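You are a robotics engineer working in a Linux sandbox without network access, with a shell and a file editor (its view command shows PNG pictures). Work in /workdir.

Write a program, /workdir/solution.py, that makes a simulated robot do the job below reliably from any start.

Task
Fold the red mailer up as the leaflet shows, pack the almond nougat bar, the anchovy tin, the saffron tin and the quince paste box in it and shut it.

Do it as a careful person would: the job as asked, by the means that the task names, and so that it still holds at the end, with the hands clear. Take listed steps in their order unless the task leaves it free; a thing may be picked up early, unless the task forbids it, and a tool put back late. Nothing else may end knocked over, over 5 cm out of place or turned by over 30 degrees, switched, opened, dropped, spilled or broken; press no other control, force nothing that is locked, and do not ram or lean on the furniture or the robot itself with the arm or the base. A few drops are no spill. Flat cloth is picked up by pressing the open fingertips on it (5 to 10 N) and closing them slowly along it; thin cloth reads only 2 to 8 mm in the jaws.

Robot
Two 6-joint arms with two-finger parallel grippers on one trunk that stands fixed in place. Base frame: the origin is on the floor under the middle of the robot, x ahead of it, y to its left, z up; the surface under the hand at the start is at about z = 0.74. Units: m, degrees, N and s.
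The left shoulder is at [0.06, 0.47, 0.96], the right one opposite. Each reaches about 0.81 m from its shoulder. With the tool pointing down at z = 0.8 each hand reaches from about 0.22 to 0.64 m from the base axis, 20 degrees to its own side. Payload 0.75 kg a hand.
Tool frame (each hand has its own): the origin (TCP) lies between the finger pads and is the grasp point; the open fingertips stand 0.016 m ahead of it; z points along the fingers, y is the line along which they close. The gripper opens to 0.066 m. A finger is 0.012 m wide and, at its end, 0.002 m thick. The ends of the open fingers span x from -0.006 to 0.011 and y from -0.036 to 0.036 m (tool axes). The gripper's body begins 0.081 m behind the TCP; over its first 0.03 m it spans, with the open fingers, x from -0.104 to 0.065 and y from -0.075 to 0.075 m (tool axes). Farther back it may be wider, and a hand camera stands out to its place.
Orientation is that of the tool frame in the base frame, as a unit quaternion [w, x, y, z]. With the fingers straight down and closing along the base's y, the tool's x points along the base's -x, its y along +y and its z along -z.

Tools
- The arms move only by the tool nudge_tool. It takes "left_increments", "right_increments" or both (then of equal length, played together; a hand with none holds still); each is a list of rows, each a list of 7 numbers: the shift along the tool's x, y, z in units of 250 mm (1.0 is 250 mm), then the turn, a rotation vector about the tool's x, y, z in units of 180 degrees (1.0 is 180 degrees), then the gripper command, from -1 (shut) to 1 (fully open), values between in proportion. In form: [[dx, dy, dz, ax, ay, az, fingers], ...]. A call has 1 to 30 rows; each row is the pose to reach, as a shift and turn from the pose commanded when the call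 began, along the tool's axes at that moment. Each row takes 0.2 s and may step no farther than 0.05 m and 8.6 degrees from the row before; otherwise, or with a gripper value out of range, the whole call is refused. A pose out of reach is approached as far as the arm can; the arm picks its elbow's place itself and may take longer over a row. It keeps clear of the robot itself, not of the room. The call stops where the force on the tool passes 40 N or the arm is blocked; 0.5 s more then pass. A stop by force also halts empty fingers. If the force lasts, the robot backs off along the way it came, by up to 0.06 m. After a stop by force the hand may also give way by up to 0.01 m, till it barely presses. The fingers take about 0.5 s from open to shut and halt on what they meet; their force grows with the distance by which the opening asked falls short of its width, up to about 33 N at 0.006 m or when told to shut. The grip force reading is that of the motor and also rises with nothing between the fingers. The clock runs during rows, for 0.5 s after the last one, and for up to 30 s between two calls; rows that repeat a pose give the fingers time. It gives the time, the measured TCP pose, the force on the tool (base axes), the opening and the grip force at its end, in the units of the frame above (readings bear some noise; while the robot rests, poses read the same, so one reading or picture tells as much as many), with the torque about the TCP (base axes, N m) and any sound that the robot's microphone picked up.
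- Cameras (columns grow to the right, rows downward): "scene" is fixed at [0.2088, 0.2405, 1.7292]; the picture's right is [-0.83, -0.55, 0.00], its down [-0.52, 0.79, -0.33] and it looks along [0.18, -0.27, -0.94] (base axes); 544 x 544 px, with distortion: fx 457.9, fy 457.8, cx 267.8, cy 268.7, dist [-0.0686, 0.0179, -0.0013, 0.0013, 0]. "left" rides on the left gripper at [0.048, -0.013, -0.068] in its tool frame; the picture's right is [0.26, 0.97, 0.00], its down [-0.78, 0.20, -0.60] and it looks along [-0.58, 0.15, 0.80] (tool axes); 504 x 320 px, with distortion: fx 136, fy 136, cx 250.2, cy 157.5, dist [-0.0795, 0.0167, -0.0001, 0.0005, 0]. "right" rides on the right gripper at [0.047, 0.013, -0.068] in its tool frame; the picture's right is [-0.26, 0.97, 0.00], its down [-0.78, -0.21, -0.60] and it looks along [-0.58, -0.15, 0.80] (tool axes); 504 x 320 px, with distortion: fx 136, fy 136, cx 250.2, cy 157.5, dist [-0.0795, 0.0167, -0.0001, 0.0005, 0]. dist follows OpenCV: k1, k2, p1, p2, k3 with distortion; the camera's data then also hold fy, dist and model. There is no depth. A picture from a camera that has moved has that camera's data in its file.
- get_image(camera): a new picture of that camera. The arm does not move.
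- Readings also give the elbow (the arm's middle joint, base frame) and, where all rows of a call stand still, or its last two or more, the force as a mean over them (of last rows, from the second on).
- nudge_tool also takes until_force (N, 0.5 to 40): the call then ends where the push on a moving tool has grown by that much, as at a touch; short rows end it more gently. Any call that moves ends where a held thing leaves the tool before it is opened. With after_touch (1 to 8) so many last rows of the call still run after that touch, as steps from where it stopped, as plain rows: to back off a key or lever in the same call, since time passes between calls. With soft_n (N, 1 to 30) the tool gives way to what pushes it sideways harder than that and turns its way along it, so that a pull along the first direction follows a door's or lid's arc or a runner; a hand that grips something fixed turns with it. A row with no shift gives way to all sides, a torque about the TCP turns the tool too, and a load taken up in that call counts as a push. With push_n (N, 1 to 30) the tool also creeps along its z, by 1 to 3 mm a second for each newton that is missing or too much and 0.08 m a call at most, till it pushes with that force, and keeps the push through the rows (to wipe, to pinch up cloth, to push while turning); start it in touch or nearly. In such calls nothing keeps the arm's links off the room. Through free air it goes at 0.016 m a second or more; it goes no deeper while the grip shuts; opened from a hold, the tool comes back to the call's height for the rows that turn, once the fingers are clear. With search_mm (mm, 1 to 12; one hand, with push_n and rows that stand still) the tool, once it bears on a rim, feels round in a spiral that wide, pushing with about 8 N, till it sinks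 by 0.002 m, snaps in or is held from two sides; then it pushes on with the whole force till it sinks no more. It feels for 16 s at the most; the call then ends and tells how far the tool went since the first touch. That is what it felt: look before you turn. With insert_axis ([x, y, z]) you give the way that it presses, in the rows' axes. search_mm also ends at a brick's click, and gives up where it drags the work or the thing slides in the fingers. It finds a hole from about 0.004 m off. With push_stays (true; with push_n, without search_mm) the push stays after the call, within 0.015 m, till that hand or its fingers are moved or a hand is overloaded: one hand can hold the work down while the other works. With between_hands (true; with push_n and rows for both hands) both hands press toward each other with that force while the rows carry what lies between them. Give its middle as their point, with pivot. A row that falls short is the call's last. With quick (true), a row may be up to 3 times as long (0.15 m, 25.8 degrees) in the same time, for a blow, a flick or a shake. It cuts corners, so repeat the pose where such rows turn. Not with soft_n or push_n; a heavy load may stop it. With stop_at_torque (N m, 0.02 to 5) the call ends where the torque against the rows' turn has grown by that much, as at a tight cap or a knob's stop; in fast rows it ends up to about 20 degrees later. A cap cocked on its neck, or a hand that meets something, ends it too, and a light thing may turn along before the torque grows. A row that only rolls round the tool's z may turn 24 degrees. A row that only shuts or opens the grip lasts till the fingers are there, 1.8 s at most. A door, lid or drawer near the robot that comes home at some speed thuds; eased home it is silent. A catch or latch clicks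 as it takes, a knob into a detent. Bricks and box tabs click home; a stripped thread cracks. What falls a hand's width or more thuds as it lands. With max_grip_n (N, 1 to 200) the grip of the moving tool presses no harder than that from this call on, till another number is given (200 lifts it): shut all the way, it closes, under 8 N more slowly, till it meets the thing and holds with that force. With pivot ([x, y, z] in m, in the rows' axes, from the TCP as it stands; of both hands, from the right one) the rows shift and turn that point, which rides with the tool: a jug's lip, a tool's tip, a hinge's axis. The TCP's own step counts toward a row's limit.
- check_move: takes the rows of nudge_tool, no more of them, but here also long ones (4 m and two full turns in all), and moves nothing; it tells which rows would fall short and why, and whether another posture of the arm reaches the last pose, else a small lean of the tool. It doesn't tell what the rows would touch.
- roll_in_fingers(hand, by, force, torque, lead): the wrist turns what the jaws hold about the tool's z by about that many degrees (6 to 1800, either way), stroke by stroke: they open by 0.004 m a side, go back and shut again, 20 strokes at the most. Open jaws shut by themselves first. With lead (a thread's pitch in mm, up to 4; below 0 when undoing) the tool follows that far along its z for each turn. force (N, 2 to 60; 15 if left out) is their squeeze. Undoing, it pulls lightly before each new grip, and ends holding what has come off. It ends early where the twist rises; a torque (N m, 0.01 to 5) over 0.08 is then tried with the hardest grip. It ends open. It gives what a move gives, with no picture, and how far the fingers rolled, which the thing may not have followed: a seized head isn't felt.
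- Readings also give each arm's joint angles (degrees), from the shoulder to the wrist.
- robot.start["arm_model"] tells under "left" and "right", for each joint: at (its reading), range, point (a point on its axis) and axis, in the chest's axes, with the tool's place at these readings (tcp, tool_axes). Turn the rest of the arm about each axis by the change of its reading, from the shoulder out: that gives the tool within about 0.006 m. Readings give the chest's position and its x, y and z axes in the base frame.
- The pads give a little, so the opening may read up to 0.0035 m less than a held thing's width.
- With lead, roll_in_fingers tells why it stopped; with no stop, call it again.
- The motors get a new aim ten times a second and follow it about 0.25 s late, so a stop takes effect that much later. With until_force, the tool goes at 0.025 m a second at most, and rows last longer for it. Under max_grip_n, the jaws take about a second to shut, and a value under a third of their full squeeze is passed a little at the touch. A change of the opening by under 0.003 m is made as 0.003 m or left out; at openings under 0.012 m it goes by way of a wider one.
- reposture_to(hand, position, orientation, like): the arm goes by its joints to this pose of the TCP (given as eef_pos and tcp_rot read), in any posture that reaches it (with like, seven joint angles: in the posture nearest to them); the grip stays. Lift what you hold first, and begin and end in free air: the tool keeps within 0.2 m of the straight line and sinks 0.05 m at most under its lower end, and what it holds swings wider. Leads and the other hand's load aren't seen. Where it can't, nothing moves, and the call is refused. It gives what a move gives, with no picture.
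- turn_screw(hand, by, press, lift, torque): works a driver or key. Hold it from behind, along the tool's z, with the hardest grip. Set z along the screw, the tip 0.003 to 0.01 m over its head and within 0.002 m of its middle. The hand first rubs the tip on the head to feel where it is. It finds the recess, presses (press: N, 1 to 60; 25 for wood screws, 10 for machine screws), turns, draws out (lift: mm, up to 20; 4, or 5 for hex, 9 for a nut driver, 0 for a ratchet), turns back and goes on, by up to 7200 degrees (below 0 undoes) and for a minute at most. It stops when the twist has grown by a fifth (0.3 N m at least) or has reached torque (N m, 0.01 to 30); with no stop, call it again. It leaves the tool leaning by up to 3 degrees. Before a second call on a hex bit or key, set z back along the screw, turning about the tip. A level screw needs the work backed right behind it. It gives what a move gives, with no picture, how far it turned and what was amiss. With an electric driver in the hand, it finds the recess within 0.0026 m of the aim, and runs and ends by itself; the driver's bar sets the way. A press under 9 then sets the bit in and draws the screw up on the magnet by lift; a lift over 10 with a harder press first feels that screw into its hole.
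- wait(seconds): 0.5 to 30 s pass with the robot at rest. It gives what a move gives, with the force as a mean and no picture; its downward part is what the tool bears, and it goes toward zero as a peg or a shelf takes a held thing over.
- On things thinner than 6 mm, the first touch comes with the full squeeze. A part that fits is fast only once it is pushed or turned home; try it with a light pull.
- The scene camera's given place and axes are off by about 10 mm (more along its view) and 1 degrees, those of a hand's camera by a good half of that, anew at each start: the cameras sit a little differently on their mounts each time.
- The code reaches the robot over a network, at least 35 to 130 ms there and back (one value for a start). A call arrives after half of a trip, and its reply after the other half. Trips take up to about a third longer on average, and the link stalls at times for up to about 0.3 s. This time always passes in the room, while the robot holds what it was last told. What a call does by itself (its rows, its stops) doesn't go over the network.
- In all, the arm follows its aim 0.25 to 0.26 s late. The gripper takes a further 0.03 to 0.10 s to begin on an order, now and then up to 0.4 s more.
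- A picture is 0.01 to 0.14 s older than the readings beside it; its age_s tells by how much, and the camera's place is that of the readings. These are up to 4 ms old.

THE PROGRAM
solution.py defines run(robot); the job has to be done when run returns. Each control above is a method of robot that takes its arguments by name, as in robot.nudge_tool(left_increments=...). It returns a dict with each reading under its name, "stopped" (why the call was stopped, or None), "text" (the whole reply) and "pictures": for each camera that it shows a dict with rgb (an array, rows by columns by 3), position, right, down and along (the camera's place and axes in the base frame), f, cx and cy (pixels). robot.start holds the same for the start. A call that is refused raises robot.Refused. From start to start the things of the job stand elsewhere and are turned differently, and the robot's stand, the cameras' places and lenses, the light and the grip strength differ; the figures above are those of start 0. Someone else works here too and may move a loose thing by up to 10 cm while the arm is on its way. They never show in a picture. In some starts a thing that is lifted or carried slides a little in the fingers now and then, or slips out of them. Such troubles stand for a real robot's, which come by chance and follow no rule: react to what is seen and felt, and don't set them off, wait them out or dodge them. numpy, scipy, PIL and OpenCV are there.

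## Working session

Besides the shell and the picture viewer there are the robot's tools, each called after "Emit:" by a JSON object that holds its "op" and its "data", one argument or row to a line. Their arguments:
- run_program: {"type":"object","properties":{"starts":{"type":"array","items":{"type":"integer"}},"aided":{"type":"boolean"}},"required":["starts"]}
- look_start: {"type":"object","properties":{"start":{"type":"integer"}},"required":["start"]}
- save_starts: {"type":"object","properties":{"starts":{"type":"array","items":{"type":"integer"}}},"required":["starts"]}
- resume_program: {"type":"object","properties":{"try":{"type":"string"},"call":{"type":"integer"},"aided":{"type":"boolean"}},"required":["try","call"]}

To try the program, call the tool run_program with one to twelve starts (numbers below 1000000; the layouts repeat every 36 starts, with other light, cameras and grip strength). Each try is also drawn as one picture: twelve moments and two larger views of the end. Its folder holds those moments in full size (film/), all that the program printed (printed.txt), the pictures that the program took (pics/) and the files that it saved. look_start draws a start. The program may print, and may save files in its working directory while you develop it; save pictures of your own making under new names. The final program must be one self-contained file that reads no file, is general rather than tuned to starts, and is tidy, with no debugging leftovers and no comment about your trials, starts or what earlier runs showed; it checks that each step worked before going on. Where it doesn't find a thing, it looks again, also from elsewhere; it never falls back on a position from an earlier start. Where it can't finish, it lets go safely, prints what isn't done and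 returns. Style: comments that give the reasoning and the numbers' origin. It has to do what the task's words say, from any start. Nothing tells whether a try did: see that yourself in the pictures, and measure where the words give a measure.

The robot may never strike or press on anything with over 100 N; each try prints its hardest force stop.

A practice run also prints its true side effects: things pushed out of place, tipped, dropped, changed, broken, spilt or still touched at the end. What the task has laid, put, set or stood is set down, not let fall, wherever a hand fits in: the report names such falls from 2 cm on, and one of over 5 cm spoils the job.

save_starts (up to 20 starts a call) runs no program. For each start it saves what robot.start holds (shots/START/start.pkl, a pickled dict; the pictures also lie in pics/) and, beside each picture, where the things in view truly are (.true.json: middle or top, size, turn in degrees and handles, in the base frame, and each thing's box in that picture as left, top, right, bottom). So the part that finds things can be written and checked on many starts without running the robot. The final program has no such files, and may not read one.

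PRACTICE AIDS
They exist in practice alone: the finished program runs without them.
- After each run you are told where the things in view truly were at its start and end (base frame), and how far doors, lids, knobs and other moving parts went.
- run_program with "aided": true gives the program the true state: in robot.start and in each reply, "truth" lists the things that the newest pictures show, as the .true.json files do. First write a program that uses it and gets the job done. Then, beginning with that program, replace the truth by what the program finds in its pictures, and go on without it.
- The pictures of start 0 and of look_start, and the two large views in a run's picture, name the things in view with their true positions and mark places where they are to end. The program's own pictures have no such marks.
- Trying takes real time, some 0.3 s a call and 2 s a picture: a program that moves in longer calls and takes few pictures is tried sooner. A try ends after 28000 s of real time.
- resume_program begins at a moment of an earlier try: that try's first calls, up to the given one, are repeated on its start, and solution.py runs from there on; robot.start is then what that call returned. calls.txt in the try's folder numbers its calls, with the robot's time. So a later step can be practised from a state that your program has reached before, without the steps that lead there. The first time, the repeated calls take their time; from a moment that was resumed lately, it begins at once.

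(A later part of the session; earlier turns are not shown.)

```bash
cd /workdir && wc -l p/*.py && cat p/00_head.py p/10_math.py p/20_arm.py p/30_move.py
```

```text
    8 p/00_head.py
   67 p/10_math.py
  135 p/20_arm.py
  117 p/30_move.py
  150 p/40_mailer.py
  195 p/50_view.py
  110 p/55_items.py
  152 p/60_watch.py
  394 p/70_fold.py
  249 p/80_pack.py
  177 p/90_job.py
 1754 total
"""Fold the red mailer, pack the four treats in it and shut it.

The arms are soft and read some degrees wrong, so both are first calibrated on the flat blank.
The left hand then folds while the right one holds the mailer down; the mailer is turned round
for its second side, because the tray is in the way on the right. The right hand packs.
A model of the mailer is fitted to new pictures after every step, and the next step is always
the first one that this model shows to be undone."""
import copy
import re

import cv2
import numpy as np
from scipy import ndimage

TABLE = 0.74        # height of the table top (m), from the task sheet
CARD = 0.0026       # thickness of the mailer's board
MM = 0.001
X, Y, Z = np.eye(3)


class Failed(Exception):
    """A step that could not be made to work."""


def vec(*parts):
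    return np.array(parts, float)


def unit(v):
    return np.asarray(v, float) / np.linalg.norm(v)


def rotation(v):
    """Matrix of a rotation vector (radians)."""
    return cv2.Rodrigues(np.asarray(v, float))[0]


def rotvec(R):
    return cv2.Rodrigues(np.ascontiguousarray(R))[0].ravel()


def about(axis, degrees):
    return rotation(unit(axis) * np.radians(degrees))


def squared_up(R):
    """The rotation nearest to a matrix of rounded readings."""
    u, _, v = np.linalg.svd(R)
    return u @ v


def from_quat(q):
    w, v = q[0], np.asarray(q[1:], float)
    return rotation(unit(v) * 2 * np.arctan2(np.linalg.norm(v), w))


def to_quat(R):
    v = rotvec(R)
    half = np.linalg.norm(v) / 2
    return [float(np.cos(half)), *map(float, unit(v) * np.sin(half))]


def tool_frame(fingers, closing):
    """Tool orientation from the way the fingers point and (roughly) the line they close along."""
    z = unit(fingers)
    y = unit(closing - z * (z @ closing))
    return np.column_stack([np.cross(y, z), y, z])


def cosd(a):
    return np.cos(np.radians(a))


def sind(a):
    return np.sin(np.radians(a))


# ---------------------------------------------------------------- arms

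JOINTS = [0, 1, 3, 4, 5, 6]     # the readings list a seventh joint that never turns
TIP = vec(0.0025, 0, 0.016)     # middle of the shut fingertips, tool axes
STIFFNESS = vec(50, 230, 200, 70, 37, 10)   # N m per radian, estimated from how far the joints give


class Arm:
    """Kinematics of one arm, and the errors of its readings.

    `errors` holds the 6 joints' zero offsets, the shift (3) and tilt (2) of the arm's foot,
    and the shift (3) and turn (3) of the hand camera on its mount."""

    def __init__(self, start, name):
        model, chest = start["arm_model"][name], np.array(start["chest position"])
        self.name = name
        self.zero = np.radians(np.array(model["at"])[JOINTS])
        self.limits = np.radians(np.array(model["range"])[JOINTS])
        self.points = np.array(model["point"])[JOINTS] + chest
        self.axes = np.array([unit(model["axis"][i]) for i in JOINTS])
        self.tcp = np.array(model["tcp"]) + chest
        self.tool = squared_up(np.array(model["tool_axes"]).T)
        self.shoulder = self.points[1]
        self.errors = np.zeros(17)
        self.aim = self.joints(start)       # the readings that the arm is meant to have
        self.way = np.zeros(6)              # which way each joint last turned, -1 to 1
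        self.commanded = self.read(start)   # the pose that nudge_tool's rows start from
        self.fingers = 1.0
        (p, R), view = self.commanded, View(start["pictures"][name])
        self.mount = R.T @ (view.eye - p), R.T @ view.R

    def read(self, reply):
        return np.array(reply[self.name + "_eef_pos"]), from_quat(reply[self.name + "_tcp_rot"])

    def chain(self, q):
        """TCP position and orientation, and a point and the axis of each joint."""
        R, t, points, axes = np.eye(3), np.zeros(3), [], []
        for point, axis, angle in zip(self.points, self.axes, q - self.zero):
            points.append(R @ point + t)
            axes.append(R @ axis)
            R = R @ rotation(axis * angle)
            t = points[-1] - R @ point
        return R @ self.tcp + t, R @ self.tool, np.array(points), np.array(axes)

    def solve(self, p, R, q):
        """Joint angles near q that give this pose, or None."""
        for _ in range(80):
            at, turned, points, axes = self.chain(q)
            miss = np.r_[p - at, 0.3 * rotvec(R @ turned.T)]
            if np.linalg.norm(miss) < 2e-5:
                return q
            J = np.vstack([np.cross(axes, at - points).T, 0.3 * axes.T])
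            step = J.T @ np.linalg.solve(J @ J.T + 1e-6 * np.eye(6), miss)
            q = q + step * min(1, 0.3 / np.abs(step).max())
        return None

    def joints(self, reply):
        """Joint angles, refined by the TCP reading, which has more digits."""
        q = np.radians(np.array(reply[self.name + "_joint angles"])[JOINTS])
        refined = self.solve(*self.read(reply), q)
        return q if refined is None else refined

    def pose(self, q, errors=None):
        """True TCP pose at these joint readings."""
        e = self.errors if errors is None else errors
        (p, R), tilt = self.chain(q + e[:6])[:2], rotation(vec(*e[9:11], 0))
        return self.points[0] + tilt @ (p - self.points[0]) + e[6:9], tilt @ R

    def camera(self, q, errors=None):
        """True place and axes of the hand camera at these joint readings."""
        e = self.errors if errors is None else errors
        p, R = self.pose(q, e)
        return p + R @ (self.mount[0] + e[11:14]), R @ rotation(e[14:]) @ self.mount[1]

    def reach(self, p, R, q):
        """Joint readings near q at which the TCP truly has this pose, or None."""
        e, untilt = self.errors, rotation(-vec(*self.errors[9:11], 0))
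        q = self.solve(self.points[0] + untilt @ (p - e[6:9] - self.points[0]), untilt @ R, q + e[:6])
        if q is None:
            return None
        q = q - e[:6]
        return q if ((q > self.limits[:, 0] + 0.03) & (q < self.limits[:, 1] - 0.02)).all() else None

    def command(self, q, way):
        """What to ask of the joints so that they come to rest at q, turning that way.

        They trail by their friction, which grows with the load, and droop under the links'
        weight. The figures are a fit to readings of free moves."""
        p, R, points, axes = self.chain(q)
        links = ((points[1] + points[2]) / 2, 7.8, 1), ((points[2] + points[4]) / 2, 10.8, 2), (p - 0.12 * R[:, 2], 9.8, 5)
        load = np.array([sum(-weight * np.cross(axes[i], middle - points[i])[2] for middle, weight, last in links if i <= last)
                         for i in range(6)])
        friction = vec(0.26, 0.09, 0.31, 0.12, 0.08, 0.31) + vec(0, 0.07, 0.02, 0, 0.1, 0) * np.abs(load)
        return q + np.radians(way * friction - vec(0, 0.13, 0.12, 0.5, 0.4, 0) * load)

    def pressing(self, p, R, force, point=TIP):
        """The pose to aim for so that the soft joints press with this force (N) at the pose given."""
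        if not np.any(force):
            return p, R
        q = self.reach(p, R, self.aim)
        if q is None:
            raise Failed(f"the {self.name} hand can't reach {p.round(3)}")
        at, turned, points, axes = self.chain(q)
        return self.pose(q + np.cross(axes, at + turned @ point - points) @ force / STIFFNESS)

    def posture(self, p, R, flipped=False):
        """Joint readings for this true pose with the elbow up, or None.

        Flipped, the forearm is rolled over, which shifts the wrist's range of roll by half a turn."""
        wrist = p - 0.2 * R[:, 2] - self.shoulder
        q = np.radians(vec(0, 20, 90, 0, 60, 0))
        _, seed, points, axes = self.chain(q)
        ahead, rolls = points[4] - self.shoulder, np.sign(axes[5] @ seed[:, 2])
        q[0] = axes[0, 2] * (np.arctan2(wrist[1], wrist[0]) - np.arctan2(ahead[1], ahead[0]))
        turn = self.chain(q)[1].T @ R
        q[5] = rolls * np.arctan2(turn[1, 0] - turn[0, 1], turn[0, 0] + turn[1, 1])
        q = self.solve(p, R, q)
        if q is None:
            return None
        if q[4] > 0 if flipped else q[4] < 0 and np.cos(q[3]) < 0:
            q = q * vec(1, 1, 1, 1, -1, 1) + vec(0, 0, 0, np.pi, 0, np.pi)
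        return self.reach(p, R, (q + np.pi) % (2 * np.pi) - np.pi)

    def within_reach(self, p, R):
        """Whether a pose leaves shoulder and wrist some travel and the elbow bent: stretched out, the force reads far too high."""
        q = self.posture(p, R)
        return q is not None and q[1] < self.limits[1, 1] - 0.045 and q[2] > 0.5 and abs(q[5]) < 2.9

    def natural(self, p, tilt, roll=0.0, lean=0.0):
        """Orientation with the fingers tilted away from the shoulder, as reaches farthest."""
        out = unit((p - self.shoulder) * vec(1, 1, 0))
        side = np.cross(Z, out)
        return about(out, lean) @ tool_frame(out * sind(tilt) - Z * cosd(tilt), side) @ about(Z, roll)


class Mover:
    """Moves the hands through true poses, making up for the errors of the readings and for
    the joints' friction."""

    def __init__(self, robot):
        self.robot, self.reply = robot, robot.start
        self.left, self.right = Arm(robot.start, "left"), Arm(robot.start, "right")
        self.heard = ""         # the sounds picked up so far
        self.carrying = False   # whether an item is in a hand

    def where(self, arm):
        """True TCP pose, from the last readings."""
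        return arm.pose(arm.joints(self.reply))

    def take_over(self, arm):
        """Have the robot go by its joints to the arm's aim, which also makes the commanded pose known."""
        p, R = arm.commanded = arm.chain(arm.command(arm.aim, 0))[:2]
        self.reply = self.robot.reposture_to(hand=arm.name, position=[float(v) for v in p], orientation=to_quat(R),
                                             like=[float(v) for v in np.insert(np.degrees(arm.aim), 2, 0)])

    def go(self, paths, step=0.04, turn=7.5, hold=1, **options):
        """Play way points (position, orientation, fingers; None keeps) for one hand or both."""
        now = {arm: (*arm.pose(arm.aim), arm.fingers) for arm in paths}
        rows = {arm: [] for arm in paths}
        state = {arm: (arm.aim, arm.way) for arm in paths}
        for i in range(max(map(len, paths.values()))):
            goal = {arm: [old if new is None else new for old, new in zip(now[arm], path[min(i, len(path) - 1)])]
                    for arm, path in paths.items()}
            swing = {arm: rotvec(now[arm][1].T @ goal[arm][1]) for arm in paths}
            count = int(np.ceil(max(0.5, *(max(np.linalg.norm(goal[arm][0] - now[arm][0]) / step,
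                                               np.degrees(np.linalg.norm(swing[arm])) / turn) for arm in paths))))
            for arm in paths:
                (p, R, _), (q, way) = now[arm], state[arm]
                for part in np.arange(1, count + 1) / count:
                    at = p + (goal[arm][0] - p) * part
                    new = arm.reach(at, R @ rotation(swing[arm] * part), q)
                    if new is None:
                        raise Failed(f"the {arm.name} hand can't reach {at.round(3)}")
                    q, way = new, np.clip(way + (new - q) / np.radians(0.08), -1, 1)
                    rows[arm].append((arm.command(q, way), goal[arm][2]))
                state[arm] = q, way
            now = goal
        for arm in paths:
            arm.aim, arm.way = state[arm]
        self.play({arm: part + part[-1:] * hold for arm, part in rows.items()}, **options)

    def travel(self, goals, flipped=False):
        """Turn the joints evenly to a pose for each hand: for long ways through free air."""
        ends = {arm: arm.posture(p, R, flipped) for arm, (p, R, _) in goals.items()}
        for arm, q in ends.items():
            if q is None:
                raise Failed(f"the {arm.name} hand can't reach {goals[arm][0].round(3)}")
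            if q[4] * arm.aim[4] < 0:   # rows can't lead through a straight wrist
                arm.aim, arm.way = q, np.zeros(6)
                self.take_over(arm)
        count = 1 + int(max((np.abs(q - arm.aim) / np.radians(vec(5, 5, 6, 7, 7, 7.5))).max() for arm, q in ends.items()))
        rows = {}
        for arm, q in ends.items():
            arm.way = np.clip(arm.way + (q - arm.aim) / np.radians(0.08), -1, 1)
            fingers = arm.fingers if goals[arm][2] is None else goals[arm][2]
            rows[arm] = [(arm.command(arm.aim + (q - arm.aim) * min(1, i / count), arm.way), fingers)
                         for i in range(1, count + 2)]
            arm.aim = q
        self.play(rows)

    def play(self, rows, **options):
        """Send rows of (joint command, fingers) in as many calls as nudge_tool's limits ask for."""
        poses = {arm: [(*arm.chain(q)[:2], fingers) for q, fingers in part] for arm, part in rows.items()}
        while any(poses.values()):
            poses = self.split_up(poses)
            # A row's turn is a rotation vector from the call's start, so it has to stay under 180 degrees.
            count = min(30, *map(len, poses.values()))
            while any(np.trace(arm.commanded[1].T @ R) < -0.85 for arm in poses for _, R, _ in poses[arm][:count]):
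                count -= 1
            increments = {}
            for arm in poses:
                p0, R0 = arm.commanded
                increments[arm.name + "_increments"] = [
                    [float(v) for v in (*R0.T @ (p - p0) / 0.25, *rotvec(R0.T @ R) / np.pi, fingers)]
                    for p, R, fingers in poses[arm][:count]]
                arm.commanded, arm.fingers = poses[arm][count - 1][:2], poses[arm][count - 1][2]
            self.reply = self.robot.nudge_tool(**increments, **options)
            self.heard += self.reply.get("heard", "")
            stopped = self.reply["stopped"] or ""
            if stopped or "out of reach" in self.reply["text"]:
                for arm in (self.left, self.right) if stopped else poses:    # the robot now holds the poses where it stands
                    arm.commanded = arm.read(self.reply)
                # Card that slides on between the fingers is reported as lost, too. That is no reason to stop.
                row = re.search(r"row (\d+)", stopped)
                if not row or "left the tool" not in stopped or self.carrying:
                    for arm in rows:
                        arm.aim, arm.way = arm.joints(self.reply), np.zeros(6)
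                    raise Failed(stopped or "a pose was out of reach")
                count = min(max(1, min(int(row[1]), count) - 1), max(map(len, poses.values())) - 1)
                # A hand that was pressing has to take that up again.
                length = max(map(len, poses.values()))
                for arm in {self.left, self.right} - set(poses):
                    poses[arm] = [(*arm.chain(arm.command(arm.aim, arm.way))[:2], arm.fingers)] * length
            poses = {arm: part[count:] for arm, part in poses.items()}

    @staticmethod
    def split_up(poses):
        """Put in further rows where a step is longer than the 0.05 m and 8.6 degrees allowed."""
        out, last = {arm: [] for arm in poses}, {arm: arm.commanded for arm in poses}
        for row in zip(*poses.values()):
            new = dict(zip(poses, row))
            swing = {arm: rotvec(last[arm][1].T @ new[arm][1]) for arm in poses}
            count = 1 + int(max(max(np.linalg.norm(new[arm][0] - last[arm][0]) / 0.049,
                                    np.degrees(np.linalg.norm(swing[arm])) / 8.5) for arm in poses))
            for arm in poses:
                p, R = last[arm][:2]
                out[arm] += [(p + (new[arm][0] - p) * part, R @ rotation(swing[arm] * part), new[arm][2])
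                             for part in np.arange(1, count + 1) / count]
            last = new
        return out
```

```bash
cd /workdir && cat p/40_mailer.py p/60_watch.py
```

```text
# ---------------------------------------------------------------- the mailer's shape
# Mailer axes: origin under the middle of its floor, x toward the lid, y left, z up.
# Outlines and creases are in mm, measured on the flat blank.

def mirrored(half):
    return half + [(x, -y) for x, y in half[::-1]]


def blank():
    """name: (parent, a point of the crease, direction from the crease into the panel, outline)"""
    panels = {
        "floor": (None, (0, 0), (1, 0), mirrored([(-59, 94.9), (-59, 98.3), (59, 98.3), (59, 94.9)])),
        "front": ("floor", (-59, 0), (-1, 0), mirrored([(-106.5, 3), (-109, 7.5), (-113, 10), (-116.2, 10.5),
                                                        (-116.2, 94.9), (-59, 94.9)])),
        "back": ("floor", (59, 0), (1, 0), mirrored([(59, 94.9), (116.2, 94.9), (117, 87.1)])),
        "lid": ("back", (117, 0), (1, 0), mirrored([(117, 87.1), (231, 87.1), (231.6, 81.7)])),
        "tuck": ("lid", (231.6, 0), (1, 0), mirrored([(231.6, 81.7), (265, 81.7), (272, 80.3), (277.5, 76.5),
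                                                      (281.4, 70.6), (282.8, 63.7)])),
    }
    ear = [(61, 94.9), (61, 146), (65, 149.7), (97.8, 149.7), (111, 126), (114, 94.9)]
    wing = [(119, 87.1), (124.5, 102.5), (135.3, 115.7), (150.5, 127), (167.4, 135.8), (207, 135.8), (223, 87.1)]
    for side, s in (("left", 1), ("right", -1)):
        for name, parent, crease, outline in (
                ("front ear", "front", 94.9, [(-x, y) for x, y in ear]),
                ("back ear", "back", 94.9, ear),
                ("wing", "lid", 87.1, wing),
                ("outer", "floor", 98.3, [(-59, 98.3), (-59, 156.3), (59, 156.3), (59, 98.3)]),
                ("rim", side + " outer", 156.3, [(-55.5, 156.3), (-55.3, 163), (55.3, 163), (55.5, 156.3)]),
                ("inner", side + " rim", 163, [(-55.3, 163), (-53.6, 218.7), (53.6, 218.7), (55.3, 163)])):
            panels[f"{side} {name}"] = parent, (0, s * crease), (0, s), [(x, s * y) for x, y in outline]
    return panels


PANELS = blank()
NAMES = list(PANELS)
GRID, GRID_ORIGIN = 0.25, vec(-125, -230)   # mm: cell and corner of the map of the blank


def panel_map():
    """Which panel (its number + 1) lies at each cell of the flat blank."""
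    cells = np.zeros((1680, 1840), np.uint8)
    fill = lambda outline, value: cv2.fillPoly(
        cells, [np.round((np.array(outline) - GRID_ORIGIN)[:, ::-1] / GRID * 16).astype(np.int32)], value, shift=4)
    for i, name in enumerate(NAMES):
        fill(PANELS[name][3], i + 1)
    for sx in (1, -1):
        for sy in (1, -1):      # the slots that the tabs click into
            fill([(sx * x, sy * y) for x, y in ((18.5, 88.9), (18.5, 93.7), (43, 93.7), (43, 88.9))], 0)
    return cells


PANEL_MAP = panel_map()


def panel_at(flat):
    cell = np.round((flat[..., :2] / MM - GRID_ORIGIN) / GRID).clip(0, vec(*PANEL_MAP.shape) - 1).astype(int)
    return PANEL_MAP[cell[..., 0], cell[..., 1]].astype(int) - 1


def edge_samples():
    """Points every 4 mm along the panels' outlines, their directions, and their panels."""
    points, directions, owners = [], [], []
    for i, name in enumerate(NAMES):
        outline = np.array([(x, y, 0) for x, y in PANELS[name][3]]) * MM
        for a, b in zip(outline, np.roll(outline, -1, 0)):
            count = int(np.linalg.norm(b - a) / (4 * MM))
            for part in (np.arange(count) + 0.5) / max(count, 1):
                point = a + (b - a) * part
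                beside = panel_at(point + np.outer([1, -1], np.cross(unit(b - a), Z)) * 0.6 * MM)
                if beside.max() == i or beside.min() < 0:   # a crease is sampled once only
                    points.append(point)
                    directions.append(unit(b - a))
                    owners.append(i)
    return np.array(points), np.array(directions), np.array(owners)


EDGE_POINTS, EDGE_DIRECTIONS, EDGE_OWNERS = edge_samples()
CORNERS = np.array([(x, y, 0) for name in NAMES for x, y in PANELS[name][3]]) * MM
CORNER_OWNERS = np.array([i for i, name in enumerate(NAMES) for _ in PANELS[name][3]])
CORNER_ENDS = np.cumsum(np.bincount(CORNER_OWNERS))


def carries(crease, panel):
    return panel is not None and (panel == crease or carries(crease, PANELS[panel][0]))


CARRIES = np.array([[carries(crease, panel) for crease in NAMES] for panel in NAMES])


class Mailer:
    """Where the mailer lies and how far each crease is folded (degrees, 0 is flat)."""

    def __init__(self, x, y, yaw):
        self.place = vec(x, y, yaw)
        self.folds = dict.fromkeys(NAMES[1:], 0.0)

    def copy(self, **folds):
        other = Mailer(*self.place)
        other.folds = {**self.folds, **folds}
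        return other

    @property
    def axes(self):
        return about(Z, self.place[2])

    def point(self, x, y, z):
        """Base-frame position of a point given in mailer axes (mm)."""
        return vec(*self.place[:2], TABLE) + self.axes @ vec(x, y, z) * MM

    def frames(self):
        """For each panel: rotation and shift from the flat blank to the base frame, and its crease."""
        out = {"floor": (self.axes, self.point(0, 0, CARD / MM / 2), self.point(0, 0, 0), Z)}
        for name in NAMES[1:]:
            parent, on, into, _ = PANELS[name]
            R, t = out[parent][:2]
            on, axis = vec(*on, 0) * MM, vec(into[1], -into[0], 0)
            turned = R @ rotation(axis * np.radians(self.folds[name]))
            out[name] = turned, t + R @ on - turned @ on, t + R @ on, R @ axis
        return [np.array(part) for part in zip(*out.values())]

    def corners(self):
        turns, shifts = self.frames()[:2]
        return np.einsum("nij,nj->ni", turns[CORNER_OWNERS], CORNERS) + shifts[CORNER_OWNERS]

    def on_panel(self, name, flat, R):
        """Base-frame position and orientation of a pose given on the flat blank (mm)."""
        turn, shift = (part[NAMES.index(name)] for part in self.frames()[:2])
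        return turn @ vec(*flat) * MM + shift, turn @ R

    def touches(self, points, margin=0.004):
        """Whether any of the points is this near to a panel."""
        for i, (R, t) in enumerate(zip(*self.frames()[:2])):
            flat = (points - t) @ R
            if (panel_at(flat[np.abs(flat[:, 2]) < margin]) == i).any():
                return True
        return False

    def cast(self, eye, rays):
        """What rays meet: 1 for a red face, 0 for a brown cut edge or nothing; and how far off."""
        red, depth = np.zeros(rays.shape[:-1]), np.full(rays.shape[:-1], np.inf)
        for i, (R, t) in enumerate(zip(*self.frames()[:2])):
            start, along = (eye - t) @ R, rays @ R
            slope = np.where(np.abs(along[..., 2]) < 1e-6, 1e-6, along[..., 2])
            for face, level in ((0, -1), (0, 0), (1, 1)):
                far = (level * np.sign(start[2]) * CARD / 2 - start[2]) / slope
                hit = (panel_at(start + along * far[..., None]) == i) & (far > 0) & (far < depth + face * 0.5 * MM)
                red[hit], depth[hit] = face, far[hit]
        return red, depth


class Watcher(Mover):
    """Keeps track of the mailer, and learns the arms' and cameras' errors from pictures of it."""

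    def __init__(self, robot):
        super().__init__(robot)
        self.mailer = None
        self.fixed = set()      # the creases that locked tabs hold at known angles
        self.agreement = 0.0    # the share of the model's edges that the last pictures showed
        self.scene = None       # place and axes of the scene camera, once fitted

    def view(self, arm=None):
        """A new picture from a hand, or from the scene camera."""
        name = arm.name if arm else "scene"
        view = View(self.robot.get_image(camera=name)["pictures"][name])
        if arm:
            view.eye, view.R = arm.camera(arm.joints(self.reply))
            view.mask_fingers(*self.where(arm), self.reply[name + "_grip_width"])
        elif self.scene:
            view.eye, view.R = self.scene
        view.spread = (0.0007, 0.003) if arm else (0.001, 0.002)
        return view

    def park(self, *arms):
        """Hands high and to their own sides, where they hide little."""
        places = {arm: vec(0.30, np.sign(arm.shoulder[1]) * 0.42, 1.0) for arm in arms}
        self.travel({arm: (p, arm.natural(p, 0), 1) for arm, p in places.items()})

    def find_blank(self, views):
        """Rough place of the flat blank: slide its shape over the red seen on the table's plane."""
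        cell = 0.005
        xs, ys = np.arange(0, 0.85, cell), np.arange(-0.5, 0.75, cell)
        plane = np.stack([*np.meshgrid(xs, ys, indexing="ij"), np.full((len(xs), len(ys)), TABLE)], -1)
        votes = np.zeros(plane.shape[:2], np.float32)
        for view in views:
            pixels = view.project(plane)
            seen = view.inside(pixels) & ((plane - view.eye) @ view.R[:, 2] > 0.05)
            votes += seen * (1 - view.sample(view.dark, pixels)) * (view.sample(view.red, pixels) - 0.3)
        span = np.arange(-60, 61) * cell
        around = np.stack([*np.meshgrid(span, span, indexing="ij"), np.zeros((121, 121))], -1)
        best = 0, None
        for yaw in range(-45, 46, 3):
            shape = (panel_at(around @ about(Z, yaw)) >= 0).astype(np.float32)
            score = cv2.filter2D(votes, -1, shape * 2 - cv2.dilate(shape, np.ones((9, 9))), borderType=cv2.BORDER_CONSTANT)
            i, j = np.unravel_index(score.argmax(), score.shape)
            best = max(best, (score[i, j] / shape.sum(), Mailer(xs[i], ys[j], yaw)), key=lambda pair: pair[0])
        return best[1] if best[0] > 0.2 else None

    def calibrate(self):
        """Picture the flat blank from varied postures, and fit each arm's errors to what is seen."""
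        # Each shot: place over the blank (m), and the tool's tilt, roll and lean (degrees).
        shots = {self.left: [(-0.02, 0, 0.20, 0, -40, 0), (-0.02, 0.10, 0.12, 10, 0, 20), (0, -0.08, 0.12, 20, -70, 0),
                             (0, 0, 0.14, 10, -90, -30), (0.03, 0.16, 0.10, -10, 10, -35), (0.06, 0.08, 0.11, -20, 90, 0),
                             (0.04, 0.10, 0.10, 0, 130, 25), (0, 0, 0.07, 0, 0, 0)],
                 self.right: [(0, -0.20, 0.20, 15, 0, 0), (0, -0.22, 0.12, 15, -120, 0), (0.03, -0.20, 0.10, 10, -40, 25),
                              (0.04, -0.25, 0.15, 5, 20, -25), (0.04, -0.16, 0.12, 20, 80, 0), (0, -0.14, 0.13, 25, 150, 0),
                              (0, -0.10, 0.08, 20, 0, 0)]}
        seen = []
        for arm, poses in shots.items():
            for x, y, z, tilt, roll, lean in poses:
                p = vec(max(self.mailer.place[0] + x, 0.3), self.mailer.place[1] + y, TABLE + z)
                self.travel({arm: (p, self.reachable(arm, p, tilt, roll, lean), 1)})
                view = self.view(arm)
                view.spread = 0.02, 0.06
                shown, met, information = fit(self.mailer, [view], (0, 0, 0), {}, (22, 15, 9, 5, 3, 2, 2))
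                if met.sum() > max(80, 0.45 * shown.sum()):
                    spread = np.linalg.inv(information[3:, 3:]) + np.diag([0.0005 ** 2] * 3 + [0.0015 ** 2] * 3)
                    seen.append((arm, arm.joints(self.reply), view, np.linalg.cholesky(np.linalg.inv(spread)).T))
                    misfit = self.fit_errors(seen)
            self.park(arm)
        return len(seen) >= 12 and misfit < 2.5

    def fit_errors(self, seen):
        """Fit the arms' errors and the blank's place to the camera poses found. Returns the misfit."""
        arms, middle = (self.left, self.right), self.mailer.point(0, 0, 0)
        # Joints read up to some degrees wrong, and the cameras sit up to a centimetre off.
        spreads = np.r_[0.02, 0.02, 0.05, np.tile(np.repeat([0.02, 0.04, 0.002, 0.005, 0.008, 0.012], [3, 3, 3, 2, 3, 3]), 2)]

        def moved(view, x):
            turn = rotation(Z * x[2])
            return middle + vec(*x[:2], 0) + turn @ (view.eye - middle), turn @ view.R

        def misses(x):
            parts = [x / spreads]
            for arm, q, view, weights in seen:
                (eye, R), (true_eye, true_R) = arm.camera(q, x[3:].reshape(2, -1)[arms.index(arm)]), moved(view, x)
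                parts.append(weights @ np.r_[eye - true_eye, rotvec(R @ true_R.T)])
            return np.concatenate(parts)

        x = np.r_[0, 0, 0, self.left.errors, self.right.errors]
        for _ in range(2):
            miss = misses(x)
            J = np.column_stack([misses(x + step) - miss for step in np.eye(len(x)) * 1e-4]) / 1e-4
            x = x - np.linalg.lstsq(J, miss, rcond=None)[0]
        misfit = np.mean(misses(x)[len(x):] ** 2)
        self.left.errors, self.right.errors = x[3:].reshape(2, -1)
        self.mailer.place += vec(*x[:2], np.degrees(x[2]))
        for _, _, view, _ in seen:
            view.eye, view.R = moved(view, x)
        return misfit

    def reachable(self, arm, p, tilt, roll=0.0, lean=0.0, point=np.zeros(3)):
        """The natural orientation, tilted further if the tool's `point` can't reach p otherwise."""
        for more in range(0, 61, 4):
            R = arm.natural(p, tilt + more, roll, lean)
            q = arm.posture(p - R @ point - Z * 0.01, R)
            if q is not None and q[1] < arm.limits[1, 1] - 0.07:
                return R
        raise Failed(f"the {arm.name} hand can't reach {p.round(3)}")

    def settle_in(self):
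        """Find the blank and calibrate on it; again if it has been moved meanwhile."""
        self.take_over(self.left)
        self.take_over(self.right)
        views = [View(picture) for picture in self.robot.start["pictures"].values()]
        for _ in range(3):
            self.mailer = self.find_blank(views)
            self.park(self.right) if self.mailer else self.park(self.left, self.right)
            if self.mailer and self.calibrate():
                view = self.view()
                view.spread = 0.012, 0.018
                fit(self.mailer, [view], (0, 0, 0), {}, (14, 8, 5, 3, 2, 2))
                self.scene = view.eye, view.R
                return
            self.left.errors, self.right.errors = np.zeros((2, 17))
            views = [self.view(), self.view(self.left), self.view(self.right)]
        raise Failed("the flat mailer wasn't found")

    def look(self, arms, folds=None, moved=0.005, otherwise=(), anywhere=False):
        """Update the mailer from new pictures (None among `arms` is the scene camera).

        `folds` and `moved` tell how far creases (degrees) and the place (m) may be from the model's.
        `otherwise` lists the angles that a step leaves when it goes wrong. They are tried unless the
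        pictures bear the model out, and with `anywhere`, so are other places."""
        views = [self.view(arm) for arm in arms]
        loose = {name: 3 for name, angle in self.mailer.folds.items() if abs(angle) > 3}
        spreads = {name: spread for name, spread in {**loose, **(folds or {})}.items() if name not in self.fixed}

        def explained(mailer, moved):
            fits = [Fit(mailer, views, spreads, moved)]
            if any(fits[0].support[name] < 0.55 for state in otherwise for name in state if "rim" not in name):
                fits += [Fit(mailer.copy(**state), views, spreads, moved) for state in otherwise]
            return max(fits, key=lambda one: one.score)

        best = explained(self.mailer, moved)
        if anywhere and best.agreement < 0.55:
            best = max(best, explained(search_around(self.mailer, views), 0.015), key=lambda one: one.score)
        self.agreement = best.agreement
        if best.agreement < 0.35 and not anywhere:
            raise Failed("the mailer isn't where it was")
        self.mailer = best.mailer
```

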